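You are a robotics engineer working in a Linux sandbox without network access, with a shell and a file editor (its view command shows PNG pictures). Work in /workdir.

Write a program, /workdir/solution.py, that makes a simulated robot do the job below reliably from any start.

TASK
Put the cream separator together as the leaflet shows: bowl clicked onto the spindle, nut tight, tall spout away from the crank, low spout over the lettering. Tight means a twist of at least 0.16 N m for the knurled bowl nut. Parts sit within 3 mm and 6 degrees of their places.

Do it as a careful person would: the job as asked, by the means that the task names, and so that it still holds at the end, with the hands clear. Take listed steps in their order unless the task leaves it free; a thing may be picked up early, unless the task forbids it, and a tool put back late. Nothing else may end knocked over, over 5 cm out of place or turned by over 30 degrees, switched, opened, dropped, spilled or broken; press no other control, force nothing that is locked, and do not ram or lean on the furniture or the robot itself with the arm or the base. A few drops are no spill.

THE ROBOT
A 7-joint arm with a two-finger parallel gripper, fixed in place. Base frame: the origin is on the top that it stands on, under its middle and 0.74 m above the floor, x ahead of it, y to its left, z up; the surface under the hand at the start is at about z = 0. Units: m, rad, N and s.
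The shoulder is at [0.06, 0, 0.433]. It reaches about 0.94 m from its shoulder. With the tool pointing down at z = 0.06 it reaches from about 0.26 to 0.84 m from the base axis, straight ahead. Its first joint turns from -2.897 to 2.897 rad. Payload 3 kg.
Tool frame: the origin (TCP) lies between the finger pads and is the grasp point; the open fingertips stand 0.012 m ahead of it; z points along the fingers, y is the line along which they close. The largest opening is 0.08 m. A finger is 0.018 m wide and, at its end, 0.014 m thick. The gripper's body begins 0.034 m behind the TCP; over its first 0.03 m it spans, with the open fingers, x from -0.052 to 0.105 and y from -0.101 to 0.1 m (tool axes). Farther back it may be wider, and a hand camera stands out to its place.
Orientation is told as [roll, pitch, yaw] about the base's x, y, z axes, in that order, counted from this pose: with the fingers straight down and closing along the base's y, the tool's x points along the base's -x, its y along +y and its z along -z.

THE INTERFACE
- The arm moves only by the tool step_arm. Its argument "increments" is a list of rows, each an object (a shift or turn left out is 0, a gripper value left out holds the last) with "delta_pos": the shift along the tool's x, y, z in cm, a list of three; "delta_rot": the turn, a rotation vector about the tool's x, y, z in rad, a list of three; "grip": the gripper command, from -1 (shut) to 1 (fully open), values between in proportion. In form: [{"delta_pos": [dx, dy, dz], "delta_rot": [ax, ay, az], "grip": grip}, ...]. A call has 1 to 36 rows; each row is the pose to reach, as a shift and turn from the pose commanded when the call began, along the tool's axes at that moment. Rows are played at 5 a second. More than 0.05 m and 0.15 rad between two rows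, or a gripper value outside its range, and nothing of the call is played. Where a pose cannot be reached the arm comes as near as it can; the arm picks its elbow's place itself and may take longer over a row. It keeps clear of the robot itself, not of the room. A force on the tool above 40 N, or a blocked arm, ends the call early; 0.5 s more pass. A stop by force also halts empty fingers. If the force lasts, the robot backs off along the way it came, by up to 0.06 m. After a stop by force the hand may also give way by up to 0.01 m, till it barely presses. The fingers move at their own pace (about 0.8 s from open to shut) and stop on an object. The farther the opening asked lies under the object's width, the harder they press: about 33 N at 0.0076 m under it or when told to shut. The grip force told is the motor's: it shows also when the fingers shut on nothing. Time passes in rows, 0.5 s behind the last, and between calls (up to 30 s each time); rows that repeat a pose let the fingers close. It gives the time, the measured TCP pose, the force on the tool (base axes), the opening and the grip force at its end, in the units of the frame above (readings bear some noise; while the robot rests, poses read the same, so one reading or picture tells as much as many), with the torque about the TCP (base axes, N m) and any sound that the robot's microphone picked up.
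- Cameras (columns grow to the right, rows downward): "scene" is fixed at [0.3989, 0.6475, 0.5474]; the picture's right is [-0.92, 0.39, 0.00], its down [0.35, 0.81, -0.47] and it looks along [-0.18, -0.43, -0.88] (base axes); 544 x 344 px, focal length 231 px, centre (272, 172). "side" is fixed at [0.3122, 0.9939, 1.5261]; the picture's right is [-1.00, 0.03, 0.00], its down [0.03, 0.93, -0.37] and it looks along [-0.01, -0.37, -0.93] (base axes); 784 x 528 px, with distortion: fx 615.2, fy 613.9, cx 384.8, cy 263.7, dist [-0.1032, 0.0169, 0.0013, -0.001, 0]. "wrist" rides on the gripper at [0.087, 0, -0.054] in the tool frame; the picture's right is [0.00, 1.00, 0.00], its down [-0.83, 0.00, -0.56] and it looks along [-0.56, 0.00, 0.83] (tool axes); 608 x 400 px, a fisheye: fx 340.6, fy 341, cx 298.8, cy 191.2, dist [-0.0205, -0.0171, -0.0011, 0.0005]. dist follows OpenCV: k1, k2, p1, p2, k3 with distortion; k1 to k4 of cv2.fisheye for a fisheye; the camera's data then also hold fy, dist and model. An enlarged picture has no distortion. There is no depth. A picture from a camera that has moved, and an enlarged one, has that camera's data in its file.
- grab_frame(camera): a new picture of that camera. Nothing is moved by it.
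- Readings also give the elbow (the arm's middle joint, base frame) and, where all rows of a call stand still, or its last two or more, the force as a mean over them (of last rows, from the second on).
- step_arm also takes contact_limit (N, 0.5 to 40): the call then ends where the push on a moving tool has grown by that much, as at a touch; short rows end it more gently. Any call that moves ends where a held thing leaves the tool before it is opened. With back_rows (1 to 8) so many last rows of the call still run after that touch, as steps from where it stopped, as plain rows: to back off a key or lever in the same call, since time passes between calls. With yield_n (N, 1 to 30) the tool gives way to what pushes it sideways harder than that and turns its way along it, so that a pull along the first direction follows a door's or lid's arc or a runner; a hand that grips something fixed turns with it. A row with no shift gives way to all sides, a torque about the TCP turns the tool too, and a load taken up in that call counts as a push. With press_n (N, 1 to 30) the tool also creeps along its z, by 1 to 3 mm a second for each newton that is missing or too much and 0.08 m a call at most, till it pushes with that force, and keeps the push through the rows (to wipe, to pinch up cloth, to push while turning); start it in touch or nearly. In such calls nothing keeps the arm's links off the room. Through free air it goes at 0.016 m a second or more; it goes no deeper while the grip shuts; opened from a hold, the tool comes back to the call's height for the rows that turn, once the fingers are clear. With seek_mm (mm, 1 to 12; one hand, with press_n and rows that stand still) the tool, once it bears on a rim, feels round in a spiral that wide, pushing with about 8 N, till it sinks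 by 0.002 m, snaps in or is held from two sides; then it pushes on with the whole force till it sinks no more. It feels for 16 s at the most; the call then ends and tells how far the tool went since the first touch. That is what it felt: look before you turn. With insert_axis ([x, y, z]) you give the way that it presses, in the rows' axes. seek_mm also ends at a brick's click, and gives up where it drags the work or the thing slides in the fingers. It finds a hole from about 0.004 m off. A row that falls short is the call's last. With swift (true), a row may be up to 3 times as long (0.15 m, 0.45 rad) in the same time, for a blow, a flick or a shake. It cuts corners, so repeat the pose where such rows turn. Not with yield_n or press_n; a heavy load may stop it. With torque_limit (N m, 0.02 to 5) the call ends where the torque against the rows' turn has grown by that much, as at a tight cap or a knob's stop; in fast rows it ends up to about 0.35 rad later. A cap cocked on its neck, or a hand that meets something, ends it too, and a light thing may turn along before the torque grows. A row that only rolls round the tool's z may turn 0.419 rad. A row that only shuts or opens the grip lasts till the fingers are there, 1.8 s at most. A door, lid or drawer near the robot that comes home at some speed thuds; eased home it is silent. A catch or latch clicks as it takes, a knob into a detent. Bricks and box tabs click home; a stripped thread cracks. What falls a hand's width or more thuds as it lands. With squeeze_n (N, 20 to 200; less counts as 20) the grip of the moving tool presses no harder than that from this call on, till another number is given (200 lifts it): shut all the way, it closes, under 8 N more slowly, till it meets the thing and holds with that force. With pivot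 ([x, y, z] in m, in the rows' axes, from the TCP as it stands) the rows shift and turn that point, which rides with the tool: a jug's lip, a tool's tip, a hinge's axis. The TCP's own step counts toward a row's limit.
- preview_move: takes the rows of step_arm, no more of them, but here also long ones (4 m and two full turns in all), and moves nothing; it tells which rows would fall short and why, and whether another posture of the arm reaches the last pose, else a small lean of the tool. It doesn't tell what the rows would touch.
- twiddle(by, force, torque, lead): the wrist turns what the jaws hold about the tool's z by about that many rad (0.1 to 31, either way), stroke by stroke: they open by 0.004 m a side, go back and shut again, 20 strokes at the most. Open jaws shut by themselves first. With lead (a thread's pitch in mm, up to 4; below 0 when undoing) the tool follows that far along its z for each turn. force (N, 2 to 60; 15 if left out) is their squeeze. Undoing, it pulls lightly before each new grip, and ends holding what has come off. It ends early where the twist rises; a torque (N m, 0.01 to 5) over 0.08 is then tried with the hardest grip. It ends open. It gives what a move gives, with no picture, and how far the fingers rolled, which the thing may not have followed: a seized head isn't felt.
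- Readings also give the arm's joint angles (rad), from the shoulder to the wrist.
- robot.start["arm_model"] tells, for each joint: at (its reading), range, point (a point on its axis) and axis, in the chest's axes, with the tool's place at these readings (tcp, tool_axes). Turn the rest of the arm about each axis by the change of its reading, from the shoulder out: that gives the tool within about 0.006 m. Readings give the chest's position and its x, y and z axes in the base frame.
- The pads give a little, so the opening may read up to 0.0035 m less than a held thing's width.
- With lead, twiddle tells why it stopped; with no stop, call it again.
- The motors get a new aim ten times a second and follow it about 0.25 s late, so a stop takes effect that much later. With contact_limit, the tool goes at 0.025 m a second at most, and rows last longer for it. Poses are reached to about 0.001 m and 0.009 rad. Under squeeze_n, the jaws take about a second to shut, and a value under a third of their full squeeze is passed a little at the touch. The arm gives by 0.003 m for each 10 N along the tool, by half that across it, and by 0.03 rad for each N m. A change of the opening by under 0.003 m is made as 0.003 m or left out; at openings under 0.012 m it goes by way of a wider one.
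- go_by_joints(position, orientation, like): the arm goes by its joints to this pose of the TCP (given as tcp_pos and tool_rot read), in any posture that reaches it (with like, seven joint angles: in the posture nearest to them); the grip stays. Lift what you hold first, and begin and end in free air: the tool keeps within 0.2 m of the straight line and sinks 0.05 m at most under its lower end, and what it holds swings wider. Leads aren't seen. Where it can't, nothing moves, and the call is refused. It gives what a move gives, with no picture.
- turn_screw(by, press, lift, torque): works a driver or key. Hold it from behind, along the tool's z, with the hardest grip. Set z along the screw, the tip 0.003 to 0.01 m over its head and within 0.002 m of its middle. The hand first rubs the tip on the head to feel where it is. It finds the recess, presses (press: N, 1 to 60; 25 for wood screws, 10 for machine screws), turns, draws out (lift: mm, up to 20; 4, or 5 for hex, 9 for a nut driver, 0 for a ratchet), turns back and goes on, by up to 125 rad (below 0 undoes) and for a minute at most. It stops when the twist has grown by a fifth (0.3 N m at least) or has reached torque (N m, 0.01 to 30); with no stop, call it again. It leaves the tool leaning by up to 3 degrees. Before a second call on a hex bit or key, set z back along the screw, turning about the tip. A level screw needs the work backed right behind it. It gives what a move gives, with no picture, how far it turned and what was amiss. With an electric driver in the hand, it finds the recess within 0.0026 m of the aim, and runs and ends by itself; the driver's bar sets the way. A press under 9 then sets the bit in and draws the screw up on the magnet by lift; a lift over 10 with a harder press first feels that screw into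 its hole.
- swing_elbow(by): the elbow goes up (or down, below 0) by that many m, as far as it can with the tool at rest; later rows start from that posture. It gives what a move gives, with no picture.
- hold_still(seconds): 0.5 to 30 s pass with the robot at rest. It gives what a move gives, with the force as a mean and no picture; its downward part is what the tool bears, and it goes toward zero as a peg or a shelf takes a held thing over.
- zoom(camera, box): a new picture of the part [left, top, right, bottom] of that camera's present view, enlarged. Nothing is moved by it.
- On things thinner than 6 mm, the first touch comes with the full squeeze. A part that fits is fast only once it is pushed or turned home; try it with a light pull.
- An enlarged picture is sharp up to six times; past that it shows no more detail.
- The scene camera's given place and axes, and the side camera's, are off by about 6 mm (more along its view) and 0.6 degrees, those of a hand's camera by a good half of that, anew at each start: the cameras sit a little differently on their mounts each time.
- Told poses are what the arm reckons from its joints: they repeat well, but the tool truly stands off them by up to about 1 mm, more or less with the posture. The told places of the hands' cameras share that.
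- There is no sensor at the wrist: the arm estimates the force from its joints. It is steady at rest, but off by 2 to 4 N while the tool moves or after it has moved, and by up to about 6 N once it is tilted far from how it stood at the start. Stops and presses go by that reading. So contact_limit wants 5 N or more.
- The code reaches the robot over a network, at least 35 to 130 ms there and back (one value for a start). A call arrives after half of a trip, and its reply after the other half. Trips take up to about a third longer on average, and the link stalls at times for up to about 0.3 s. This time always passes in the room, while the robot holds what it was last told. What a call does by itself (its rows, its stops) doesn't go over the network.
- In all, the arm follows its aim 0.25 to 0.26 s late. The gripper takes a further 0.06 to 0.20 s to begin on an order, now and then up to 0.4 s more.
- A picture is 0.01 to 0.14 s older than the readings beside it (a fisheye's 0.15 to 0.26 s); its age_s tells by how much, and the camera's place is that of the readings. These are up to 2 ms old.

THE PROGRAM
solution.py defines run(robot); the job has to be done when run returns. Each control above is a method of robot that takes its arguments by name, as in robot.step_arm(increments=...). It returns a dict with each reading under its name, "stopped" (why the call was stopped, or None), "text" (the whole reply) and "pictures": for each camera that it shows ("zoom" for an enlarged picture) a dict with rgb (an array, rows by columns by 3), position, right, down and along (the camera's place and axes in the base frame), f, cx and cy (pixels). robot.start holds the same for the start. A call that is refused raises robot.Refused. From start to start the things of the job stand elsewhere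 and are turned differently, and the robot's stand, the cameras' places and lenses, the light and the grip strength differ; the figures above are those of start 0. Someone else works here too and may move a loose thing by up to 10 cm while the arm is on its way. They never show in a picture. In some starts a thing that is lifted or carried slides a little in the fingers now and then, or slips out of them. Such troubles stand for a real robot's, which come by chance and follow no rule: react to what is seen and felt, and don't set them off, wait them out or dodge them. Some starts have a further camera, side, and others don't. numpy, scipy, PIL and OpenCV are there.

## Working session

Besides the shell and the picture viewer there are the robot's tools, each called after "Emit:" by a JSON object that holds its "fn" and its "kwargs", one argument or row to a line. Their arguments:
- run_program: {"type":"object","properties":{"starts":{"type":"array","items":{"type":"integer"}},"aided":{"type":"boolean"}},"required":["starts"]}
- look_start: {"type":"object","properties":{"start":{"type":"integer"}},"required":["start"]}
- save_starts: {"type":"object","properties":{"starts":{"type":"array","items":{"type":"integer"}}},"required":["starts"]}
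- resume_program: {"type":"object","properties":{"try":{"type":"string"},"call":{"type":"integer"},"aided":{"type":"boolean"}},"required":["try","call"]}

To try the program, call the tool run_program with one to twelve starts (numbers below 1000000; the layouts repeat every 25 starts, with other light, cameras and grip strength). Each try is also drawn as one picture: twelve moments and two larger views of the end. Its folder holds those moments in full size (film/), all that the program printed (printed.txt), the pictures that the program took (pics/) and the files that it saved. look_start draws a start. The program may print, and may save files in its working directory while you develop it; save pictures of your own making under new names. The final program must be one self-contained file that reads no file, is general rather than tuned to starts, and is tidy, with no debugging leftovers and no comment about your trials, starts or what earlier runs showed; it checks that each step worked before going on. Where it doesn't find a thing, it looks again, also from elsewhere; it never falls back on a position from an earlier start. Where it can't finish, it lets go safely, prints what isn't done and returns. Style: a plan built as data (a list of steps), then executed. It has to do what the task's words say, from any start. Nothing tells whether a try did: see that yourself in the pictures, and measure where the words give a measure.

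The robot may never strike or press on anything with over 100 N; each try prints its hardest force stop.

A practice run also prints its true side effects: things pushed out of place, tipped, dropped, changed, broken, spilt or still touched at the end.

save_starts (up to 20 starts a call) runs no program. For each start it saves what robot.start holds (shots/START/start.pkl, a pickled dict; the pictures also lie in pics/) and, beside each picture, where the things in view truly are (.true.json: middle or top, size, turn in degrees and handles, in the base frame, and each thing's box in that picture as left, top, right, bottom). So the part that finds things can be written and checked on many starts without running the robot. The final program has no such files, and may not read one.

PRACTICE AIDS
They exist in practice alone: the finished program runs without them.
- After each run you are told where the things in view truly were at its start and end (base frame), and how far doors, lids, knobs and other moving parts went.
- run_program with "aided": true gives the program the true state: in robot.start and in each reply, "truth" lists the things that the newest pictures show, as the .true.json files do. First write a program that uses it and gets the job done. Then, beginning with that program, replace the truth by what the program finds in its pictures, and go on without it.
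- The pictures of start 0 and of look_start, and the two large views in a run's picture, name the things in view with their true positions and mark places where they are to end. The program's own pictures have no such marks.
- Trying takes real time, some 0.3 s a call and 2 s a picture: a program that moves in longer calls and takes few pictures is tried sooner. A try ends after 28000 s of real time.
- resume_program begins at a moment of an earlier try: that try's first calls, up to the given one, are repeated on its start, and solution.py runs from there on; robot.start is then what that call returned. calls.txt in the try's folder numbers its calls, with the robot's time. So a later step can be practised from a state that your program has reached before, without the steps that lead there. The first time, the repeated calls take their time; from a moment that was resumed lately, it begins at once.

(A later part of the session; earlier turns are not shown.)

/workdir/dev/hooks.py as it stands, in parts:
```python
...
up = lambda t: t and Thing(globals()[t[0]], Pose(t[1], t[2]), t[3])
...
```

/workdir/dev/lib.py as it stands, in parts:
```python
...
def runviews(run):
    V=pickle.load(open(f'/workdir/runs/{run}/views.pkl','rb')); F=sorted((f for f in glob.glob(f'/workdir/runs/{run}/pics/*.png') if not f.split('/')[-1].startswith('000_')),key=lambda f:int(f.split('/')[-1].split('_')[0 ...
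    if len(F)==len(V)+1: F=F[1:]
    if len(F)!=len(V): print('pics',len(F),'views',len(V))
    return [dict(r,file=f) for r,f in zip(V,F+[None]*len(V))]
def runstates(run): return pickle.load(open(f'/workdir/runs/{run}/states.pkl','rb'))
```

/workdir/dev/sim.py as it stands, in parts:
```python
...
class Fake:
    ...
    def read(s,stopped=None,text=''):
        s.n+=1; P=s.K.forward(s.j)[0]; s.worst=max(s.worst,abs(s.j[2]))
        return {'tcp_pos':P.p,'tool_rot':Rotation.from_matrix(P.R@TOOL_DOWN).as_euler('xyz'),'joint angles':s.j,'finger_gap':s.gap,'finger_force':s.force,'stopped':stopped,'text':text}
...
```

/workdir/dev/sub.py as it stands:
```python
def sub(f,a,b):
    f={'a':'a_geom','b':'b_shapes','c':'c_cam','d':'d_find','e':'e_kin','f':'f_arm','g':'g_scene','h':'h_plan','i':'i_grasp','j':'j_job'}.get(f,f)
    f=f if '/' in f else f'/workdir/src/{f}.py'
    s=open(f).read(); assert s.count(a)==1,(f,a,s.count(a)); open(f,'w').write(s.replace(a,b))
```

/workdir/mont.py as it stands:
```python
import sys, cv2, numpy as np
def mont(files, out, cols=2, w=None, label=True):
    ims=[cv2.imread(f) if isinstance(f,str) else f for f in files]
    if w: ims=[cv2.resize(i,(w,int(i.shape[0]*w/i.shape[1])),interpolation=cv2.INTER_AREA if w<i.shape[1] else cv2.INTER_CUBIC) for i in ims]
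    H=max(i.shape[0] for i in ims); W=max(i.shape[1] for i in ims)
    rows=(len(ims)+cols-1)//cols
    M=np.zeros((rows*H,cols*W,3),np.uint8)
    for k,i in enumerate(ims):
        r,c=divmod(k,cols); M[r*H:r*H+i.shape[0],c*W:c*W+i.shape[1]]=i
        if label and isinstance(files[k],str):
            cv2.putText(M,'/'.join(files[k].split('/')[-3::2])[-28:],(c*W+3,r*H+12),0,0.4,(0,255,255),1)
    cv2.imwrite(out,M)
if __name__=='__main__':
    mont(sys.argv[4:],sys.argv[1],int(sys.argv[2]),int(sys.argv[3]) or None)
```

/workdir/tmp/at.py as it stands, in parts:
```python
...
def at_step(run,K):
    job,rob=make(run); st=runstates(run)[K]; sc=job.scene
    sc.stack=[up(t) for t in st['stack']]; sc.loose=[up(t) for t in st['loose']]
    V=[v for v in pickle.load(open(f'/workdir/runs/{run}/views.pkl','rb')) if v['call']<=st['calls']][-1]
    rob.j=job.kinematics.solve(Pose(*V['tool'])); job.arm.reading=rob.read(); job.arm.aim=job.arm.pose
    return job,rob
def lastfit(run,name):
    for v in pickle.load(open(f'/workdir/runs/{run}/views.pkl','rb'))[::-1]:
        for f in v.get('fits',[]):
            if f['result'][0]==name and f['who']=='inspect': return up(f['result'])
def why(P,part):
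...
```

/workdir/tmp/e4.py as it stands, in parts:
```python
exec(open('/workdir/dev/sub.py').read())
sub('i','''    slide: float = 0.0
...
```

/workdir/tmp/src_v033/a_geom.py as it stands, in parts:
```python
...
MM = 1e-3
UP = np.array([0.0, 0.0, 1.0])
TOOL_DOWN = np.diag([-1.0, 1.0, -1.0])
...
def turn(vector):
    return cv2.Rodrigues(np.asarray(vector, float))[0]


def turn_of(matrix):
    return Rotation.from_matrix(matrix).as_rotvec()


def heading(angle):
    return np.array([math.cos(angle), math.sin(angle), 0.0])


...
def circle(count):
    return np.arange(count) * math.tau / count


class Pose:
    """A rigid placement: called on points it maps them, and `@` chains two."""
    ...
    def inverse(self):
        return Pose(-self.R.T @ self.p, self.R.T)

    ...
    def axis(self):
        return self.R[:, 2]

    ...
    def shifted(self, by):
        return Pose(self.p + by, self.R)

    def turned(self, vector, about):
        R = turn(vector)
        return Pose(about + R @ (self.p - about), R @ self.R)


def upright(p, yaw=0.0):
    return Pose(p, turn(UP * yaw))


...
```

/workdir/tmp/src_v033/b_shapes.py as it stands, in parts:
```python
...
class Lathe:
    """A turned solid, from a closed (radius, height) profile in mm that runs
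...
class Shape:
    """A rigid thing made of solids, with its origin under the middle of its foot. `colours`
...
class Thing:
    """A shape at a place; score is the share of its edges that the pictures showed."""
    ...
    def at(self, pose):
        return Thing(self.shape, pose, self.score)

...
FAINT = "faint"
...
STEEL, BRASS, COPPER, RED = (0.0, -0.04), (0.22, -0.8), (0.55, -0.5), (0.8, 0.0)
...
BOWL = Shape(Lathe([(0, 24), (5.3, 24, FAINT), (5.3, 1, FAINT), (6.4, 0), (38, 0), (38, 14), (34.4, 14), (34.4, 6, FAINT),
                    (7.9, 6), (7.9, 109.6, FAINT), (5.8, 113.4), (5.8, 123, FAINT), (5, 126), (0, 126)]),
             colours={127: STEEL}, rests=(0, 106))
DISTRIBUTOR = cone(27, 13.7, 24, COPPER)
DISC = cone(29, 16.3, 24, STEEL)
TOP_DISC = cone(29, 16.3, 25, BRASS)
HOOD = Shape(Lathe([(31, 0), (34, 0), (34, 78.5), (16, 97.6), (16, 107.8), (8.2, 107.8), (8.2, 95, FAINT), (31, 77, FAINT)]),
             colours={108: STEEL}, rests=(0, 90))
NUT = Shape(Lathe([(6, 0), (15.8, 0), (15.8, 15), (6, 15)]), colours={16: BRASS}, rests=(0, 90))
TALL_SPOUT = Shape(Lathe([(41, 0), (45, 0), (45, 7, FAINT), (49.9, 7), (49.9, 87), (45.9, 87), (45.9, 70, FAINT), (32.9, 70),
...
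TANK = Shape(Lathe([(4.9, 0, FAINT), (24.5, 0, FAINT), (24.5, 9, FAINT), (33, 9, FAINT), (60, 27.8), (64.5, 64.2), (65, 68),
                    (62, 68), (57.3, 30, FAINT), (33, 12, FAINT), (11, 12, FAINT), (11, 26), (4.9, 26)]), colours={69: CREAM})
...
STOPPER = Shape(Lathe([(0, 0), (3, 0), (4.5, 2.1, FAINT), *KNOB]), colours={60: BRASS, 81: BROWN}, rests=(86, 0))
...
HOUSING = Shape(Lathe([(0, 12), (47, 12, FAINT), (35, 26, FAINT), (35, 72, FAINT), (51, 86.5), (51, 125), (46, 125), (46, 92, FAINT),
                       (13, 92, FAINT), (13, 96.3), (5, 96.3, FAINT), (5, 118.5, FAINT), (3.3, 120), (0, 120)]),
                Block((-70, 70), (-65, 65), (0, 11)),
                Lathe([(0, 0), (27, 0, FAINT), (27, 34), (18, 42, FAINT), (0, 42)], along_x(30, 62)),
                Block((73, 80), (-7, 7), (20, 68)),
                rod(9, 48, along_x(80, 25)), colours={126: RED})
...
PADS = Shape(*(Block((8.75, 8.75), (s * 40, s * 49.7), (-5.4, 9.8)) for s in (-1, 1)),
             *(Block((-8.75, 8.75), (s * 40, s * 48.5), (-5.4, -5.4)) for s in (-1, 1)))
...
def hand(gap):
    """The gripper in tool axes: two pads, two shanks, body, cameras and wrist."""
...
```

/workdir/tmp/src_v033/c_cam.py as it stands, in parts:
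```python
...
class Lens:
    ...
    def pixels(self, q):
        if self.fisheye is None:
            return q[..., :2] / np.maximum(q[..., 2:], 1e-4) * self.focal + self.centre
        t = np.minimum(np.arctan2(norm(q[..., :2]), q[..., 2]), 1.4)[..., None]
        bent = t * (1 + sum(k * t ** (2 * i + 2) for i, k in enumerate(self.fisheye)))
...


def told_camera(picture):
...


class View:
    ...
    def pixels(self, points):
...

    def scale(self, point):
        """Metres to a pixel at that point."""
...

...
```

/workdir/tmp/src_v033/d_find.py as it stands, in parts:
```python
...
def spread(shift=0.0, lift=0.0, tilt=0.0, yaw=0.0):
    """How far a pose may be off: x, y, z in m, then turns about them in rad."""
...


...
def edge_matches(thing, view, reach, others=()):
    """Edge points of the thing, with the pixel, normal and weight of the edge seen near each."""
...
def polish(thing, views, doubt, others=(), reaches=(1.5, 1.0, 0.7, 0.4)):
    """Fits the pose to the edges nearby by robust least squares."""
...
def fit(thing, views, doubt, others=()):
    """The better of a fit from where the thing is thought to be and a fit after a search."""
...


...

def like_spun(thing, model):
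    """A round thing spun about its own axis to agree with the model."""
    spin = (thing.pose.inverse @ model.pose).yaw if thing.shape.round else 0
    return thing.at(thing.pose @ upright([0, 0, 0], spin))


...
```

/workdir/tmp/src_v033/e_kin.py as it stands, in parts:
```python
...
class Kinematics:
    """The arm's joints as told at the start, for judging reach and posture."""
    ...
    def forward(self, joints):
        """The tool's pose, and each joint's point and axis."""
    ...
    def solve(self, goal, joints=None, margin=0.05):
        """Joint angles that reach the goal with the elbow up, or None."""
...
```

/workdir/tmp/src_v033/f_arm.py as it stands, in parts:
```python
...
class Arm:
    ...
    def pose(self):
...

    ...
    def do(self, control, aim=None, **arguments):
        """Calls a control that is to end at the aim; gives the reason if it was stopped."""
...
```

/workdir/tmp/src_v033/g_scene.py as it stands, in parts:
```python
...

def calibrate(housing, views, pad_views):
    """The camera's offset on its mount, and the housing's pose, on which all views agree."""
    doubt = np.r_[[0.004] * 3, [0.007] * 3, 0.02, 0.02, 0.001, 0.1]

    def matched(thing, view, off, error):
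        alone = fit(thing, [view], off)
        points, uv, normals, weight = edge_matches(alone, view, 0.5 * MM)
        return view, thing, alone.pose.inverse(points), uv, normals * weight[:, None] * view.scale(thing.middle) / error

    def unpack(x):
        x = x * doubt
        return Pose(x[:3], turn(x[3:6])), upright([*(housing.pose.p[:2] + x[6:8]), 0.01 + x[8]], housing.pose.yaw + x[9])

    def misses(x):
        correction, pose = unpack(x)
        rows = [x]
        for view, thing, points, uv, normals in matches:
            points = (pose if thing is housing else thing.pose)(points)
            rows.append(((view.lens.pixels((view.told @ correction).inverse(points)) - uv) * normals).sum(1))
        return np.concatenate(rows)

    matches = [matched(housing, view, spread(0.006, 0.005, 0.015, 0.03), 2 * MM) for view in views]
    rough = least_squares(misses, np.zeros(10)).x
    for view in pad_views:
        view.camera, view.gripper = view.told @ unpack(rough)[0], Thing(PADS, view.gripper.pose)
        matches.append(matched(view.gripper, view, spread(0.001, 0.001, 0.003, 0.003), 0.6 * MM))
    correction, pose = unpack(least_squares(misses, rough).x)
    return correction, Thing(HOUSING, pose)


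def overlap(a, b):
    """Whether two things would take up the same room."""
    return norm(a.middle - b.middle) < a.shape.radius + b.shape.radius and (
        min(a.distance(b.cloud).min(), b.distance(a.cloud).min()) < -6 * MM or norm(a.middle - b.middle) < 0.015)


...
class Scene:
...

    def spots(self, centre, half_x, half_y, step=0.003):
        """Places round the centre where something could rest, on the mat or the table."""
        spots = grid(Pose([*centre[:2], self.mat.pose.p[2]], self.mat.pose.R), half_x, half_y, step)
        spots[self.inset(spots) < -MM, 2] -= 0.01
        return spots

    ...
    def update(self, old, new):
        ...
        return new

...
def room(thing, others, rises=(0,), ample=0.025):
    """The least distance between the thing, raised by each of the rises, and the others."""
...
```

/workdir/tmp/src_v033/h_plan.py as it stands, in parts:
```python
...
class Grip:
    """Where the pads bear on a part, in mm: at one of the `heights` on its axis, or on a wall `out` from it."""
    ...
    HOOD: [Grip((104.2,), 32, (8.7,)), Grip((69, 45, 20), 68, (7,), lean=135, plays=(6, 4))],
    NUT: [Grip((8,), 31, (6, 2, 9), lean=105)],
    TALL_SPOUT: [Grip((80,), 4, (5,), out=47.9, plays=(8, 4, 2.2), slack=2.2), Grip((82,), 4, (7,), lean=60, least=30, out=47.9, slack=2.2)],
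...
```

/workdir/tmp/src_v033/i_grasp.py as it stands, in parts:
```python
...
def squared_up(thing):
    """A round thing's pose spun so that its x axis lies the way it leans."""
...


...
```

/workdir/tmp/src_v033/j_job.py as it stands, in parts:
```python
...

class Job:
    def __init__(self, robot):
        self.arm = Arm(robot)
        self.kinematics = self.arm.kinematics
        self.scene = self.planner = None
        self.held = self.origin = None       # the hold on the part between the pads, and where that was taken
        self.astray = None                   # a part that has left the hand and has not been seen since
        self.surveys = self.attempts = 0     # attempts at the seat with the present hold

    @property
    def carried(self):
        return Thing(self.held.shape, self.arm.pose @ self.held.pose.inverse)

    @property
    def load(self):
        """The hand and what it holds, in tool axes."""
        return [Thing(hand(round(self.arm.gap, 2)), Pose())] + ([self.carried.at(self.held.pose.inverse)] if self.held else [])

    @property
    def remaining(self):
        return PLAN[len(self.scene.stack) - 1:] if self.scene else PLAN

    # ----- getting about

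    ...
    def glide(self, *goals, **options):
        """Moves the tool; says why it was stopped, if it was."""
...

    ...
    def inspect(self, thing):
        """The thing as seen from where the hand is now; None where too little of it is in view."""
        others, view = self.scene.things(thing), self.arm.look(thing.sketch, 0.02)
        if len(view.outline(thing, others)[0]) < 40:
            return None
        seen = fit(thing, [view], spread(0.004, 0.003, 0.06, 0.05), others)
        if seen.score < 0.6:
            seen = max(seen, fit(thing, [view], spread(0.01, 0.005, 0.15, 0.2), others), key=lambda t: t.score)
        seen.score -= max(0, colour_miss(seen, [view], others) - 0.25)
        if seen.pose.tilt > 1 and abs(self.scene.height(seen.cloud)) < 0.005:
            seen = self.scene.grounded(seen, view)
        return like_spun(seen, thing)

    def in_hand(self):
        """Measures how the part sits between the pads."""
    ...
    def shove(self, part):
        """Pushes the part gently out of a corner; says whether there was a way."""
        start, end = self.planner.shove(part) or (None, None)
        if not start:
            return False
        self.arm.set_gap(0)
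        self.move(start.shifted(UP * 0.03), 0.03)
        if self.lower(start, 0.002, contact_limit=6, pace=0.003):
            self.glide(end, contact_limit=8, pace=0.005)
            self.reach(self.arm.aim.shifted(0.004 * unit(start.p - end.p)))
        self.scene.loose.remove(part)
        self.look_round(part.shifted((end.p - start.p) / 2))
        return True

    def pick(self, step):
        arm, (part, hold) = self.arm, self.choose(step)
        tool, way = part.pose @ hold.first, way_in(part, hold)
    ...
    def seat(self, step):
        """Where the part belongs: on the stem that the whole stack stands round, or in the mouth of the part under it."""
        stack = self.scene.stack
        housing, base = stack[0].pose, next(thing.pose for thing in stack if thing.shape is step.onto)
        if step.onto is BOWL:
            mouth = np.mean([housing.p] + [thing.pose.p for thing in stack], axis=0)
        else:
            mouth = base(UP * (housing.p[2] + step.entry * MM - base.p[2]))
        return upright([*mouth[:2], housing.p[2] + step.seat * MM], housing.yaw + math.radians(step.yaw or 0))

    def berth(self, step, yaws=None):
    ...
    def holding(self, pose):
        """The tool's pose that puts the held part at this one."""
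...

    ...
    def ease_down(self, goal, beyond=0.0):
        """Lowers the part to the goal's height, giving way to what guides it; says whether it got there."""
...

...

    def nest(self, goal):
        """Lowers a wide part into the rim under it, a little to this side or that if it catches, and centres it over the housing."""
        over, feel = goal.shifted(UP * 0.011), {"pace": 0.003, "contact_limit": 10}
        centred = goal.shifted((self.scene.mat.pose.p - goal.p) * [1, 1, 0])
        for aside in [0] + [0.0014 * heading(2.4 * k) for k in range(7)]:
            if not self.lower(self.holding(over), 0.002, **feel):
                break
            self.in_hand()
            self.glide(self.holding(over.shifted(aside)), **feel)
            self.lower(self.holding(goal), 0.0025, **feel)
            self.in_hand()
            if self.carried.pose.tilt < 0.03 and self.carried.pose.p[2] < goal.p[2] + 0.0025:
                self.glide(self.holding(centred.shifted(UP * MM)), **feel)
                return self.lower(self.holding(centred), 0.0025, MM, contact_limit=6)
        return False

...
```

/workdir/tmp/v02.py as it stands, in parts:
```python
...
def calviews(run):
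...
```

```bash
cd /workdir; cat > tmp/v06.py <<'E'
import sys; args=sys.argv[1:]; sys.argv=sys.argv[:1]
exec(open('/workdir/tmp/v02.py').read())
for run in args:
    f,V,P=calviews(run); S=runstates(run)[0]; housing=Thing(HOUSING,up(S['mat']).pose)
    for a,b in zip(V[::2],P):
        ta=fit(housing,[a],spread(0.006, 0.005, 0.015, 0.03)); tb=polish(ta,[b],spread(0.003,0.0005,0.002,0.01))
        print(run,np.round(ta.middle*1000,1),round(ta.score,2),np.round((tb.middle-ta.middle)*1000,1),round(tb.score,2), a.rec['pic']['age_s'])
    R=runviews(run); d=[]
    for r in R:
        m=Pose(*r['tool']).inverse@told_camera(r['pic']); d.append(np.r_[m.p,turn_of(m.R)])
    d=np.array(d); print(run,'sd',np.round(d.std(0)*1000,2), 'first',np.round((d[:12]-np.median(d,0)).std(0)*1000,2))
E
OMP_NUM_THREADS=1 python3 tmp/v06.py 033_start75 032_start50 033_start76 033_start70; grep -h "joint angles" runs/033_start75/printed.txt | head -2; grep -n "def told_camera" -A8 src/*.py; grep -n "class Lens" -A32 src/c_cam.py
```

```text
033_start75 [249.7 362.4  69.9] 0.76 [-0.1 -0.1 -0.7] 0.77 0.246
033_start75 [253.3 360.8  70.1] 0.73 [ 0.2 -0.1 -0.2] 0.75 0.246
033_start75 [253.5 362.9  67.1] 0.74 [-0.1  0.1  0.2] 0.71 0.236
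033_start75 [253.6 363.1  67.4] 0.67 [ 0.1  0.1 -0.3] 0.71 0.239
033_start75 sd [0.28 0.28 0.25 1.75 1.48 1.22] first [0.35 0.25 0.24 2.56 2.55 2.32]
032_start50 [249.3 368.5  73.2] 0.7 [-0.4 -0.2 -0.3] 0.72 0.257
032_start50 [246.3 362.8  72.7] 0.7 [ 0.  -0.3 -0.1] 0.72 0.235
032_start50 [251.3 359.4  71.3] 0.72 [ 0.3 -0.2  0.3] 0.76 0.233
032_start50 [255.5 364.3  70.9] 0.66 [-0.5 -0.2 -0.8] 0.72 0.228
032_start50 sd [0.34 0.29 0.31 1.21 1.15 1.35] first [0.44 0.16 0.32 0.99 1.16 1.33]
033_start76 [216.2 258.5  75.3] 0.76 [-0.1 -0.  -0.1] 0.78 0.198
033_start76 [215.1 258.9  75.4] 0.73 [ 0.2 -0.2  0.1] 0.75 0.194
033_start76 [215.2 259.6  74.3] 0.72 [-0.2  0.4 -0.8] 0.73 0.189
033_start76 [215.3 258.7  74.3] 0.7 [-0.1  0.1 -0.2] 0.71 0.216
033_start76 sd [0.31 0.4  0.29 1.3  1.14 1.2 ] first [0.22 0.53 0.17 2.23 1.75 1.93]
033_start70 [287.1 328.7  69.2] 0.76 [-0.3 -0.  -0.2] 0.78 0.235
033_start70 [287.3 329.8  69.5] 0.74 [ 0.  -0.2 -0.1] 0.78 0.225
033_start70 [285.9 330.7  69.7] 0.75 [ 0.1 -0.2 -0.1] 0.75 0.225
033_start70 [284.8 326.9  69.5] 0.72 [-0.3 -0.  -0.5] 0.74 0.243
033_start70 sd [0.31 0.4  0.3  1.48 1.34 1.72] first [0.33 0.2  0.28 1.65 1.44 2.23]
src/c_cam.py:22:def told_camera(picture):
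src/c_cam.py-23-    u, _, vt = np.linalg.svd(np.array([picture[k] for k in ("right", "down", "along")]).T)
src/c_cam.py-24-    return Pose(picture["position"], u @ vt)
src/c_cam.py-25-
src/c_cam.py-26-
src/c_cam.py-27-class View:
src/c_cam.py-28-    """A picture of the hand's camera, with its edges sorted by direction."""
src/c_cam.py-29-    DIRECTIONS = 12
src/c_cam.py-30-
5:class Lens:
6-    """Pinhole or fisheye projection from camera axes to pixels."""
7-
8-    def __init__(self, picture):
9-        self.focal = np.array([picture["f"], picture.get("fy", picture["f"])])
10-        self.centre = np.array([picture["cx"], picture["cy"]])
11-        self.size = np.array(picture["rgb"].shape[1::-1])
12-        self.fisheye = picture["dist"] if picture.get("model") == "fisheye" else None
13-
14-    def pixels(self, q):
15-        if self.fisheye is None:
16-            return q[..., :2] / np.maximum(q[..., 2:], 1e-4) * self.focal + self.centre
17-        t = np.minimum(np.arctan2(norm(q[..., :2]), q[..., 2]), 1.4)[..., None]
18-        bent = t * (1 + sum(k * t ** (2 * i + 2) for i, k in enumerate(self.fisheye)))
19-        return unit(q[..., :2]) * bent * self.focal + self.centre
20-
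21-
22-def told_camera(picture):
23-    u, _, vt = np.linalg.svd(np.array([picture[k] for k in ("right", "down", "along")]).T)
24-    return Pose(picture["position"], u @ vt)
25-
26-
27-class View:
28-    """A picture of the hand's camera, with its edges sorted by direction."""
29-    DIRECTIONS = 12
30-
31-    def __init__(self, picture, correction, gripper):
32-        self.lens, self.told, self.gripper = Lens(picture), told_camera(picture), gripper
33-        self.camera = self.told @ correction
34-        rgb = picture["rgb"].astype(np.float32)
35-        log = cv2.GaussianBlur(np.log(rgb + 20), (0, 0), 1.0)
36-        self.tint = log[..., [0, 2]] - log[..., [1]]
37-        root = np.sqrt(rgb + 15) / 5.5
```

```bash
cd /workdir; cat src/e_kin.py | head -45; cat > tmp/v07.py <<'E'
import sys; args=sys.argv[1:]; sys.argv=sys.argv[:1]
exec(open('/workdir/tmp/v02.py').read())
for run in args:
    f,V,P=calviews(run); S=runstates(run)[0]; housing=Thing(HOUSING,up(S['mat']).pose); K=Kinematics(S['start'])
    def matched(thing, view, off, error):
        alone = fit(thing, [view], off)
        points, uv, normals, weight = edge_matches(alone, view, 0.5 * MM)
        return view, thing, alone.pose.inverse(points), uv, normals * weight[:, None] * view.scale(thing.middle) / error
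    matches = [matched(housing, view, spread(0.006, 0.005, 0.015, 0.03), 2 * MM) for view in V]
    for v in V: v.q=K.solve(v.gripper.pose)
    for name,sd in (('plain',0),('joints',0.003),('joints',0.01)):
        doubt = np.r_[[0.004] * 3, [0.007] * 3, 0.02, 0.02, 0.001, 0.1, 0,[sd]*5,0]
        def misses(x):
            rows=[x]; x=x*doubt; c=Pose(x[:3], turn(x[3:6])); pose=upright([*(housing.pose.p[:2] + x[6:8]), 0.01 + x[8]], housing.pose.yaw + x[9])
            for view, thing, points, uv, normals in matches:
                D=K.forward(view.q+x[10:])[0]@K.forward(view.q)[0].inverse
                rows.append(((view.lens.pixels((D@view.told @ c).inverse(pose(points))) - uv) * normals).sum(1))
            return np.concatenate(rows)
        r=least_squares(misses,np.zeros(17)); print(run,name,round(r.cost,1),np.round(r.x*doubt*1000,1))
    r=least_squares(lambda x:misses(np.r_[x,np.zeros(7)]),np.zeros(10),loss='soft_l1',f_scale=0.2); print('  robust',np.round(r.x*doubt[:10]*1000,1))
    for k in range(7):
        keep=matches; matches=keep[:k]+keep[k+1:]; r=least_squares(lambda x:misses(np.r_[x,np.zeros(7)]),np.zeros(10)); matches=keep; print('  without',k,round(r.cost,1),np.round(r.x*doubt[:10]*1000,1))
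E
OMP_NUM_THREADS=1 python3 tmp/v07.py 033_start75 033_start76
```

```text
# ---------------------------------------------------------------- the arm

class Kinematics:
    """The arm's joints as told at the start, for judging reach and posture."""

    def __init__(self, start):
        model = start["arm_model"]
        chest = Pose(start["chest position"], np.array(start["chest axes"]).T)
        self.zero = np.array(model["at"])
        self.low, self.high = np.array(model["range"]).T
        self.points = chest(model["point"])
        self.axes = unit(model["axis"]) @ chest.R.T
        self.tool = tool_pose(start)

    def forward(self, joints):
        """The tool's pose, and each joint's point and axis."""
        link, points, axes = Pose(), [], []
        for point, axis, angle in zip(self.points, self.axes, joints - self.zero):
            points.append(link(point))
            axes.append(link.R @ axis)
            link = link @ Pose().turned(axis * angle, point)
        return link @ self.tool, np.array(points), np.array(axes)

    def forearm(self, joints):
        _, points, axes = self.forward(joints)
        return Thing(FOREARM, Pose(points[5], np.array([np.cross(axes[4], axes[5]), axes[5], -axes[4]]).T))

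    def cramp(self, joints):
        """Above zero where the elbow is nearly folded or the wrist nearly straight: there the arm, left to itself, writhes."""
        return max(0, joints[3] - self.high[3] + 0.22) + max(0, 0.25 - joints[5]) + 5 * max(0, abs(joints[2]) - 0.9)

    def azimuth(self, point):
        return bearing(point - self.points[0])

    def solve(self, goal, joints=None, margin=0.05):
        """Joint angles that reach the goal with the elbow up, or None."""
        if joints is None:
            azimuth = self.azimuth(goal.p - 0.15 * goal.axis)
            level = swing(goal.axis, -UP) @ goal.R @ TOOL_DOWN
            middle = (self.low[6] + self.high[6]) / 2
            roll = middle + wrap(azimuth - bearing(level[:, 0]) - middle)
            joints = np.array([azimuth - 0.05, 0.3, 0.05, 2.0, 0.0, 0.9, roll])
        low, high = self.low + margin, self.high - margin
033_start75 plain 210.2 [-4.3  1.1 -2.8 -6.9 14.3 15.4 -0.2  0.2  1.  -5.   0.   0.   0.   0.   0.   0.   0. ]
033_start75 joints 27.7 [-2.6  3.3 -2.3  1.1  9.2  1.1  0.2  0.8 -0.1 -0.8 -0.   1.7 -6.3 -1.3  8.2 -1.3  0. ]
033_start75 joints 21.6 [-2.5  3.4 -2.3  1.3  8.8  0.7  0.4  1.  -0.3 -0.7  0.   3.1 -6.6 -2.6  8.4 -1.1  0. ]
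  robust [-5.8  0.8 -2.6 -7.7 19.  14.8 -0.4  0.1  0.6 -3.4]
  without 0 166.1 [-5.1  0.4 -2.5 -8.3 15.8 13.   0.1  0.3  0.6 -1.4]
  without 1 104.7 [-5.7  1.3 -2.1 -5.4 20.9  5.7 -0.7 -0.4 -0.4  6.4]
  without 2 178.6 [ -1.4   0.6  -2.9  -8.4   5.2  25.6   0.2   0.3   1.1 -17.3]
  without 3 124.0 [-1.5  4.6 -3.3  3.8  5.3  9.1 -0.4  0.2  1.3  0.2]
  without 4 177.8 [-4.5  1.  -2.6 -7.6 15.7 12.2 -0.   0.4  1.1 -1.1]
  without 5 158.8 [ -4.7   1.8  -3.6  -5.9  13.6  21.6  -0.2  -0.1   1.5 -11.2]
  without 6 191.6 [-4.3  0.7 -2.9 -8.2 14.3 16.6 -0.2  0.2  1.2 -6.1]
033_start76 plain 21.5 [-1.6 -1.1  1.8 -1.   5.4 -3.4  0.  -0.   0.3  1.4  0.   0.   0.   0.   0.   0.   0. ]
033_start76 joints 17.6 [-1.7 -1.3  2.5 -0.2  5.5 -1.   0.6  0.3 -0.4 -1.  -0.   0.4 -0.3 -0.3 -1.1 -1.2  0. ]
033_start76 joints 17.4 [-1.7 -1.3  2.6 -0.1  5.5 -0.8  0.6  0.2 -0.5 -1.1 -0.   0.7 -0.3 -0.4 -1.1 -1.4  0. ]
  robust [-1.6 -1.2  1.9 -1.   5.4 -3.4  0.  -0.   0.3  1.5]
  without 0 18.2 [-1.5 -1.   1.6 -0.8  5.2 -2.8 -0.1 -0.   0.5  0.8]
  without 1 18.8 [-1.6 -1.2  1.9 -1.2  5.1 -2.8  0.   0.   0.4  0.5]
  without 2 19.4 [-1.9 -1.3  1.6 -1.3  6.  -4.  -0.   0.   0.3  2.1]
  without 3 17.6 [-1.8 -0.5  1.7  1.1  5.9 -3.   0.   0.   0.5  1. ]
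  without 4 14.1 [-1.6 -1.1  1.9 -0.8  4.8 -2.5  0.  -0.1  0.2 -0.1]
  without 5 19.6 [-1.7 -1.2  1.8 -0.9  5.6 -4.3  0.   0.   0.3  2.5]
  without 6 16.8 [-1.7 -1.3  1.9 -1.5  5.4 -3.8  0.  -0.   0.4  1.8]
```

```bash
cd /workdir; cat dev/sub.py; cat > tmp/e1.py <<'E'
exec(open('/workdir/dev/sub.py').read())
s=open('/workdir/src/g_scene.py').read()
old=s[s.index('def calibrate('):s.index('def overlap(')]
new='''def calibrate(housing, views, pad_views, kinematics):
    """The camera's offset on its mount, and the housing's pose, on which all views agree.
    The joints may read a little wrong too, so long as that hardly moves the tool."""
    doubt = np.r_[[0.004] * 3, [0.007] * 3, 0.02, 0.02, 0.001, 0.1, [0.004] * 7]
    postures = {view: kinematics.solve(view.gripper.pose) for view in views}

    def matched(thing, view, off, error):
        alone = fit(thing, [view], off)
        points, uv, normals, weight = edge_matches(alone, view, 0.5 * MM)
        return view, thing, alone.pose.inverse(points), uv, normals * weight[:, None] * view.scale(thing.middle) / error

    def unpack(x):
        x = x * doubt
        return Pose(x[:3], turn(x[3:6])), upright([*(housing.pose.p[:2] + x[6:8]), 0.01 + x[8]], housing.pose.yaw + x[9]), x[10:]

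    def misses(x):
        correction, pose, offsets = unpack(x)
        rows = [x]
        for view, thing, points, uv, normals in matches:
            points, camera = (pose if thing is housing else thing.pose)(points), view.told @ correction
            if postures.get(view) is not None:
                told, true = (kinematics.forward(postures[view] + by)[0] for by in (0, offsets))
                camera = true @ told.inverse @ camera
                rows.append((true.p - told.p) / MM)
            rows.append(((view.lens.pixels(camera.inverse(points)) - uv) * normals).sum(1))
        return np.concatenate(rows)

    matches = [matched(housing, view, spread(0.006, 0.005, 0.015, 0.03), 2 * MM) for view in views]
    rough = least_squares(misses, np.zeros(len(doubt))).x
    for view in pad_views:
        view.camera, view.gripper = view.told @ unpack(rough)[0], Thing(PADS, view.gripper.pose)
        matches.append(matched(view.gripper, view, spread(0.001, 0.001, 0.003, 0.003), 0.6 * MM))
    correction, pose, _ = unpack(least_squares(misses, rough).x)
    return correction, Thing(HOUSING, pose)


'''
sub('g',old,new)
sub('j','calibrate(housing, views, pad_views)','calibrate(housing, views, pad_views, self.kinematics)')
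E
python3 tmp/e1.py; cat > tmp/v08.py <<'E'
import sys; args=sys.argv[1:]; sys.argv=sys.argv[:1]
exec(open('/workdir/tmp/v02.py').read())
for run in args:
    f,V,P=calviews(run); SS=runstates(run); S=SS[0]; housing=Thing(HOUSING,up(S['mat']).pose); K=Kinematics(S['start'])
    st=[up(t) for t in SS[min(11,max(SS))]['stack']][1:]; m=np.mean([t.pose.p for t in st],0)
    c,h=calibrate(housing,V,P,K)
    print(run,'old',np.round((housing.pose.p-m)[:2]*1000,1),round(housing.pose.p[2]*1000,1),'new',np.round((h.pose.p-m)[:2]*1000,1),round(h.pose.p[2]*1000,1),round(h.pose.yaw,3),'dcorr',np.round((c.p-S['corr'][0])*1000,1),np.round(turn_of(c.R@S['corr'][1].T)*1000,1),flush=True)
E
export OMP_NUM_THREADS=1; (python3 tmp/v08.py 033_start{75,70,71,72,76,81,82,83} > tmp/o1.txt 2>&1 &); python3 tmp/v08.py 033_start{87,90,114,119} 032_start{47,45,46} 031_start58; sleep 3; cat tmp/o1.txt
```

```text
def sub(f,a,b):
    f={'a':'a_geom','b':'b_shapes','c':'c_cam','d':'d_find','e':'e_kin','f':'f_arm','g':'g_scene','h':'h_plan','i':'i_grasp','j':'j_job'}.get(f,f)
    f=f if '/' in f else f'/workdir/src/{f}.py'
    s=open(f).read(); assert s.count(a)==1,(f,a,s.count(a)); open(f,'w').write(s.replace(a,b))
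033_start87 old [-0.3  0.1] 10.4 new [0.4 0.9] 9.8 2.353 dcorr [-0.1  0.2 -0. ] [1.9 0.7 1.1]
033_start90 old [0.2 0.2] 9.0 new [0.2 0.4] 9.1 1.57 dcorr [-0.1  0.  -0. ] [ 0.1  0.7 -1.4]
033_start114 old [ 0.  -0.2] 9.9 new [0.1 0.3] 9.6 2.356 dcorr [ 0.1  0.1 -0. ] [ 0.9 -0.4  0.1]
033_start119 old [-0.4 -0.2] 9.9 new [0.3 0.7] 9.3 2.354 dcorr [ 0.   0.2 -0. ] [1.9 0.3 2.1]
032_start47 old [ 0.7 -0.2] 9.8 new [0.6 0.2] 9.7 1.567 dcorr [-0.1  0.  -0. ] [ 0.   0.4 -1.9]
032_start45 old [-0.2  0.4] 9.5 new [-0.1  0.6] 9.5 2.354 dcorr [-0.1  0.   0. ] [ 0.2  0.7 -0.9]
032_start46 old [0.3 0.1] 9.8 new [0.6 0.6] 9.5 2.355 dcorr [-0.   0.1 -0. ] [ 0.9  0.3 -0.3]
031_start58 old [ 0.3 -0.2] 9.1 new [0.5 1.2] 9.6 2.355 dcorr [ 0.1 -0.2  0.1] [-1.9 -0.3  2. ]
033_start75 old [2.4 0.4] 10.6 new [1.2 1.8] 9.6 2.353 dcorr [ 0.1  0.4 -0.1] [ 3.1 -1.8 -4.4]
033_start70 old [0.  0.3] 9.8 new [0.3 0.4] 9.4 2.355 dcorr [-0.   0.1 -0. ] [1.  0.3 0.2]
033_start71 old [ 0.1 -0.1] 9.6 new [0.4 0.3] 9.7 2.357 dcorr [-0.   0.1 -0. ] [ 0.5  0.2 -0.2]
033_start72 old [-0.2  0. ] 10.1 new [0.5 0.5] 9.6 1.572 dcorr [0.  0.1 0. ] [ 1.3 -0.1  0.5]
033_start76 old [-0.1  0.2] 9.6 new [0.4 0.6] 9.3 2.357 dcorr [ 0.1  0.1 -0. ] [ 0.8 -0.1  1.2]
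033_start81 old [-0.2 -0.3] 10.5 new [0.6 0.2] 9.8 1.57 dcorr [-0.3  0.1 -0. ] [ 1.5  2.  -1. ]
033_start82 old [0.2 0.5] 9.9 new [0.5 0.6] 9.7 2.353 dcorr [-0.2  0.  -0. ] [ 0.2  1.4 -0.3]
033_start83 old [0.1 0.4] 9.8 new [0.3 0.6] 9.8 2.356 dcorr [-0. -0.  0.] [-0.   0.3  0.2]
```

```bash
cd /workdir; cp tmp/src_v033/g_scene.py src/g_scene.py; cp tmp/src_v033/j_job.py src/j_job.py; diff -rq src tmp/src_v033; cat > tmp/e2.py <<'E'
exec(open('/workdir/dev/sub.py').read())
sub('b','''NUT = Shape(Lathe([(6, 0), (15.8, 0), (15.8, 15), (6, 15)]), colours={16: BRASS}, rests=(0, 90))''',
'''NUT = Shape(Lathe([(7.3, 0), (15.8, 0), (15.8, 15), (6, 15), (6, 1.3, FAINT)]), colours={16: BRASS}, rests=(0, 90))''')
sub('h','''    NUT: [Grip((8,), 31, (6, 2, 9), lean=105)],''','''    NUT: [Grip((8,), 31, (6, 2, 9), lean=105), Grip((4,), 31, (8,), lean=150, least=120)],''')
sub('d','''def like_spun(''','''def right_way_up(nut, views, others):
    """The nut as it is, or turned over if that suits the pictures better: only its underside has a chamfer."""
    over = nut.at(nut.pose.turned(nut.pose.R[:, 1] * math.pi, nut.middle))
    plain, over = (polish(guess, views, spread(0.001, 0.001, 0.02), others) for guess in (nut, over))
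    return over if over.score > plain.score + 0.04 else nut


def like_spun(''')
sub('j','''        return like_spun(seen, thing)

    def in_hand''','''        seen = like_spun(seen, thing)
        return right_way_up(seen, [view], others) if thing.shape is NUT else seen

    def in_hand''')
sub('j','''        """Where the part belongs: on the stem that the whole stack stands round, or in the mouth of the part under it."""
        stack = self.scene.stack
        housing, base = stack[0].pose, next(thing.pose for thing in stack if thing.shape is step.onto)
        if step.onto is BOWL:
            mouth = np.mean([housing.p] + [thing.pose.p for thing in stack], axis=0)
        else:
            mouth = base(UP * (housing.p[2] + step.entry * MM - base.p[2]))
        return upright([*mouth[:2], housing.p[2] + step.seat * MM], housing.yaw + math.radians(step.yaw or 0))
''','''        """Where the part belongs: on the spindle's line, or between that and the mouth of the part under it."""
        housing, mouth = self.scene.stack[0].pose, self.scene.spindle
        if step.onto not in (HOUSING, BOWL):
            base = next(thing.pose for thing in self.scene.stack if thing.shape is step.onto)
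            mouth = 0.4 * mouth + 0.6 * base(UP * (housing.p[2] + step.entry * MM - base.p[2]))
        return upright([*mouth[:2], housing.p[2] + step.seat * MM], housing.yaw + math.radians(step.yaw or 0))
''')
sub('g','''    def spots(self, centre''','''    @property
    def spindle(self):
        """A point on the spindle's line, from the housing and from all that has been threaded on."""
        threaded = (HOUSING, BOWL, DISTRIBUTOR, DISC, TOP_DISC, HOOD, NUT)
        return np.mean([self.mat.pose.p] + [thing.pose.p for thing in self.stack if thing.shape in threaded], axis=0)

    def spots(self, centre''')
sub('j','''centred = goal.shifted((self.scene.mat.pose.p - goal.p) * [1, 1, 0])''','''centred = goal.shifted((self.scene.spindle - goal.p) * [1, 1, 0])''')
sub('j','''and centres it over the housing."""''','''and centres it on the spindle."""''')
sub('j','''        for aside in [0] + [0.0014 * heading(2.4 * k) for k in range(7)]:''','''        for aside in [0, *roundabout(0.0014)]:''')
sub('j','''            return True
        self.arm.do("step_arm", increments=[{}] * 4''','''            return True
        if self.held.grip.flare:
            return self.peck(goal, beyond)
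        self.arm.do("step_arm", increments=[{}] * 4''')
sub('j','''    def nest(self, goal):''','''    def peck(self, goal, beyond):
        """Tries one place after another round the goal, with a part that would turn in the fingers if it were dragged."""
        over = goal.shifted(UP * (self.carried.pose.p[2] + 0.005 - goal.p[2]))
        for aside in roundabout(0.002):
            self.glide(self.holding(over), self.holding(over.shifted(aside)), pace=0.004)
            if self.ease_down(goal.shifted(aside), beyond):
                return True
        return False

    def nest(self, goal):''')
sub('j','''class Job:''','''def roundabout(radius):
    """Small shifts to all sides, each far from the one before."""
    return [radius * heading(2.4 * k) for k in range(8)]


class Job:''')
E
python3 tmp/e2.py; sed -n 1,200p dev/sim.py | cut -c1-240; cat > tmp/v09.py <<'E'
exec(open('/workdir/tmp/at.py').read())
job,rob=at_step('033_start90',16); part=lastfit('033_start90','STOPPER'); sc=job.scene
sc.loose=[t for t in sc.loose if t.shape is not STOPPER]+[part]; part=sc.update(part,squared_up(part))
F=sc.mat.pose; print(F.inverse(part.pose.p)*1000,F.inverse(part.pose(UP*0.07))*1000)
why(job.planner,part)
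E
OMP_NUM_THREADS=1 python3 tmp/v09.py; ls runs/033_start90 | grep STOPPER | tail -3
```

```text
# kinematic stand-in: whole job with perfect perception. sim.py RUN[:seed] ...
exec(open('/workdir/dev/lib.py').read())
class Refused(Exception): pass
class Fake:
    Refused=Refused
    def __init__(s,start): s.start=start; s.K=Kinematics(start); s.j=np.array(start['joint angles']); s.gap=0.08; s.force=0; s.n=0; s.worst=0; s.job=None; s.near=(1,'')
    def read(s,stopped=None,text=''):
        s.n+=1; P=s.K.forward(s.j)[0]; s.worst=max(s.worst,abs(s.j[2]))
        return {'tcp_pos':P.p,'tool_rot':Rotation.from_matrix(P.R@TOOL_DOWN).as_euler('xyz'),'joint angles':s.j,'finger_gap':s.gap,'finger_force':s.force,'stopped':stopped,'text':text}
    def step_arm(s,increments,**k):
        P=s.K.forward(s.j)[0]; last=Pose()
        for row in increments:
            if 'grip' in row:
                s.gap,s.force=(row['grip']+1)*0.04,0
                if s.gap==0 and 'squeeze_n' in k: s.gap,s.force=s.job.lasthold.width,30
                continue
            d=Pose(np.array(row.get('delta_pos',[0,0,0]))/100,turn(row.get('delta_rot',[0,0,0])))
            assert norm(d.p-last.p)<0.05 and norm(turn_of(d.R@last.R.T))<0.15; last=d
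            j=s.K.solve(P@d,s.j,0.0)
            if j is None: break
            s.j=j
        return s.read(text='heard: snap' if k.get('contact_limit')==14 else '')
    def go_by_joints(s,position,orientation,like): s.j=np.array(like); return s.read()
class SimJob(Job):
    def choose(s,step): part,hold=Job.choose(s,step); s.lasthold=hold; s.log.append(f"t{math.degrees(part.pose.tilt):.0f}{'' if part.shape is step.shape else NAME[part.shape][:5]}g{GRIPS[hold.shape].index(hold.grip)}/{math.degrees(angle_bet
    def inspect(s,thing): return Thing(thing.shape,thing.pose,0.9)
    def in_hand(s): pass
    def click(s,step): pass
    def tighten(s,step): pass
    def nest(s,goal): return True
    def take_stock(s,views,spots):
        if s.fell: s.scene.loose.append(s.fell); s.fell=None
    def let_go(s):
        Job.let_go(s); p=s.astray
        if 0.3<p.pose.tilt<1: s.fell=p.at(upright([*p.pose.p[:2],s.scene.spots(p.pose.p,0,0)[0,2]]))
    def shove(s,part):
        r=s.planner.shove(part); s.log.append('shove' if r else 'noshove')
        if r: s.fell=part.shifted(r[1].p-r[0].p-0.008*unit(r[1].p-r[0].p))
        return Job.shove(s,part)
    def account_for(s,step,fastened=False):
        seat=s.seat(step); m=seat(step.shape.middle); az=s.kinematics.azimuth(seat.p)
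        if step.shape in SPOUTS and not s.gets_to(s.over(m,0.3)): s.log.append('noview')
        s.astray=None; s.scene.stack.append(Thing(step.shape,seat))
_rt=Planner.route
def route(p,start,joints,goal,load,bj):
    r=_rt(p,start,joints,goal,load,bj)
    if bj and not r: JOB.log.append('noroute')
    elif bj:
        off=max(norm((p.kinematics.forward(c[-1])[0].p-e.p)[:2]) for c,e in zip(r,(start,goal)))
        if off>0.005: JOB.log.append(f'aside{off*1000:.0f}/{min(p.load_room(j,load) for c in r for a,b in zip([c[0]]+waypoints(c),waypoints(c)) for j in between(a,b,0.05))*1000:.0f}')
    return r
Planner.route=route
def toss(sc,t,rng,tilt):
    for _ in range(200):
        spot=sc.spots(t.middle+np.r_[rng.uniform(-.12,.12,2),0],0,0)[0]; q=sc.mat.pose.inverse(spot)
        n=t.at(resting(t.shape,tilt,rng.uniform(0,math.tau)).shifted(spot))
        if abs(q[0])<0.44 and -0.2<q[1]<0.2 and abs(sc.height(n.cloud))<0.001 and all(min(o.distance(n.cloud).min(),n.distance(o.cloud).min())>0.001 for o in sc.things(t) if norm(o.middle-n.middle)<o.shape.radius+n.shape.radius): return sc.
    return t
def make(arg):
    global JOB
    run,*seed=arg.split(':'); st=runstates(run)[0]; rob=Fake(st['start']); JOB=rob.job=job=SimJob(rob); job.log=[]; job.fell=None; job.arm.look=lambda *a:None
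    job.scene=sc=Scene(up(st['stack'][0])); job.planner=Planner(job.kinematics,sc); sc.leaflets=[up(t) for t in st['fixtures'][-1:]]; sc.loose=[up(t) for t in st['loose']]
    if seed:
        rng=np.random.default_rng(int(seed[0])); parts=[t for t in sc.loose if t.shape in GRIPS]
        for i in rng.permutation(len(parts))[:5]:
            t=parts[i]; toss(sc,t,rng,rng.choice(t.shape.rests) if t.shape is not STOPPER else t.shape.rests[0])
    return job,rob
if __name__=='__main__':
  for arg in sys.argv[1:]:
    job,rob=make(arg); T=time.time(); print('##',arg)
    try:
        f=job.scene.mat.pose; job.rise(max(0,0.42-job.arm.pose.p[2])); job.move_over(f([0.29,0.26,0.05]),0.54); job.survey()
        for step in PLAN:
            n=rob.n; rob.worst=0; job.fit_part(step)
            if job.log or rob.worst>1.1 or rob.n-n>40: print('  ',step.name,*job.log,f'calls {rob.n-n} j3 {rob.worst:.1f}',flush=True)
            job.log=[]
    except Trouble as e: print('   FAILED',e,job.log[:6])
    print(f'   {time.time()-T:.0f}s',flush=True)
[-42.859 -28.729 293.757] [ 23.641  -8.638 285.151]
   (0, 'hit CHAMBER+TANK') 206
   (0, 'hit TANK') 350
   (0, 'self') 646
   (1, 'hit CHAMBER+TANK') 6
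   (1, 'hit FLOAT+TANK') 2
   (1, 'hit TANK') 234
   (1, 'self') 182
   (2, 'hit TANK') 422
   (2, 'self') 156
   (2, 'slide') 272
   (3, 'hit TANK') 18
   (4, 'hit TANK') 214
   (5, 'hit CHAMBER+TANK') 74
   (5, 'hit FLOAT+TANK') 4
   (5, 'hit TANK') 234
   (5, 'self') 384
   (6, 'hit CHAMBER+FLOAT+TANK') 2
   (6, 'hit CHAMBER+TANK') 34
   (6, 'hit FLOAT+TANK') 18
   (6, 'hit TANK') 378
   (6, 'self') 414
o554_STOPPER.jpg
o557_STOPPER.jpg
o560_STOPPER.jpg
```

```bash
cd /workdir; d=runs/033_start90; python3 mont.py tmp/m.png 3 500 $d/o505_CLOSE_STOPPER.jpg $d/o527_STOPPER.jpg $d/pics/$(ls $d/pics | grep "^511\|^512" | head -1); cat > tmp/v10.py <<'E'
exec(open('/workdir/tmp/at.py').read())
job,rob=at_step('033_start90',16); part=lastfit('033_start90','STOPPER'); sc=job.scene
sc.loose=[t for t in sc.loose if t.shape is not STOPPER]+[part]; part=sc.update(part,squared_up(part))
tank=[t for t in sc.stack if t.shape is TANK]
res=[]
for h,w in ((70,22),(66,22),(75,22),(52,9.6),(44,9.6),(36,9.6),(28,9.6),(20,9.6),(12,9.6)):
  for depth in (8.5,9.5,10.5,11.5):
    best=(-1,0)
    for lean in np.radians([82,90,97,105]):
      for play in (2,4):
        for yaw in circle(24):
            R=turn([0,lean,0])@TOOL_DOWN; pose=part.pose@upright([0,0,0],yaw)@Pose((np.array([0,0,h])-depth*R[:,2])*MM,R)
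            if pose.axis[2]>-0.9: continue
            r=room(Thing(hand((w+2*play)*MM),pose),tank)
            if r>best[0]: best=(r,round(math.degrees(lean)),play,round(math.degrees(yaw)))
    res.append(f'{depth}:{best[0]*1000:.1f}{best[1:]}')
  print(h,*res); res=[]
E
OMP_NUM_THREADS=1 python3 tmp/v10.py
```

```text
70 8.5:-4.1(97, 2, 180) 9.5:-3.1(97, 2, 180) 10.5:-2.2(97, 2, 180) 11.5:-1.2(97, 2, 180)
66 8.5:-3.6(97, 2, 180) 9.5:-3.4(97, 2, 180) 10.5:-3.4(97, 2, 180) 11.5:-3.1(90, 2, 180)
75 8.5:-4.8(97, 2, 180) 9.5:-3.8(97, 2, 180) 10.5:-3.0(97, 2, 180) 11.5:-3.0(97, 2, 180)
52 8.5:-5.3(105, 4, 180) 9.5:-4.4(105, 2, 180) 10.5:-3.8(97, 2, 180) 11.5:-2.8(97, 2, 180)
44 8.5:-4.8(97, 2, 180) 9.5:-3.8(97, 2, 180) 10.5:-2.8(97, 2, 180) 11.5:-1.8(97, 2, 180)
36 8.5:-3.4(105, 2, 180) 9.5:-2.4(105, 2, 180) 10.5:-1.4(105, 2, 180) 11.5:-0.4(105, 2, 180)
28 8.5:1.0(97, 2, 180) 9.5:1.8(97, 2, 180) 10.5:1.8(97, 2, 180) 11.5:1.8(97, 2, 180)
20 8.5:-0.7(90, 2, 180) 9.5:0.0(90, 2, 180) 10.5:0.5(90, 2, 180) 11.5:1.0(90, 2, 180)
12 8.5:-1.9(90, 2, 180) 9.5:-1.9(90, 2, 180) 10.5:-1.9(90, 2, 180) 11.5:-1.2(82, 2, 180)Traceback (most recent call last):
  File "/workdir/mont.py", line 14, in <module>
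    mont(sys.argv[4:],sys.argv[1],int(sys.argv[2]),int(sys.argv[3]) or None)
    ~~~~^^^^^^^^^^^^^^^^^^^^^^^^^^^^^^^^^^^^^^^^^^^^^^^^^^^^^^^^^^^^^^^^^^^^
  File "/workdir/mont.py", line 4, in mont
    if w: ims=[cv2.resize(i,(w,int(i.shape[0]*w/i.shape[1])),interpolation=cv2.INTER_AREA if w<i.shape[1] else cv2.INTER_CUBIC) for i in ims]
                                   ^^^^^^^
AttributeError: 'NoneType' object has no attribute 'shape'
```

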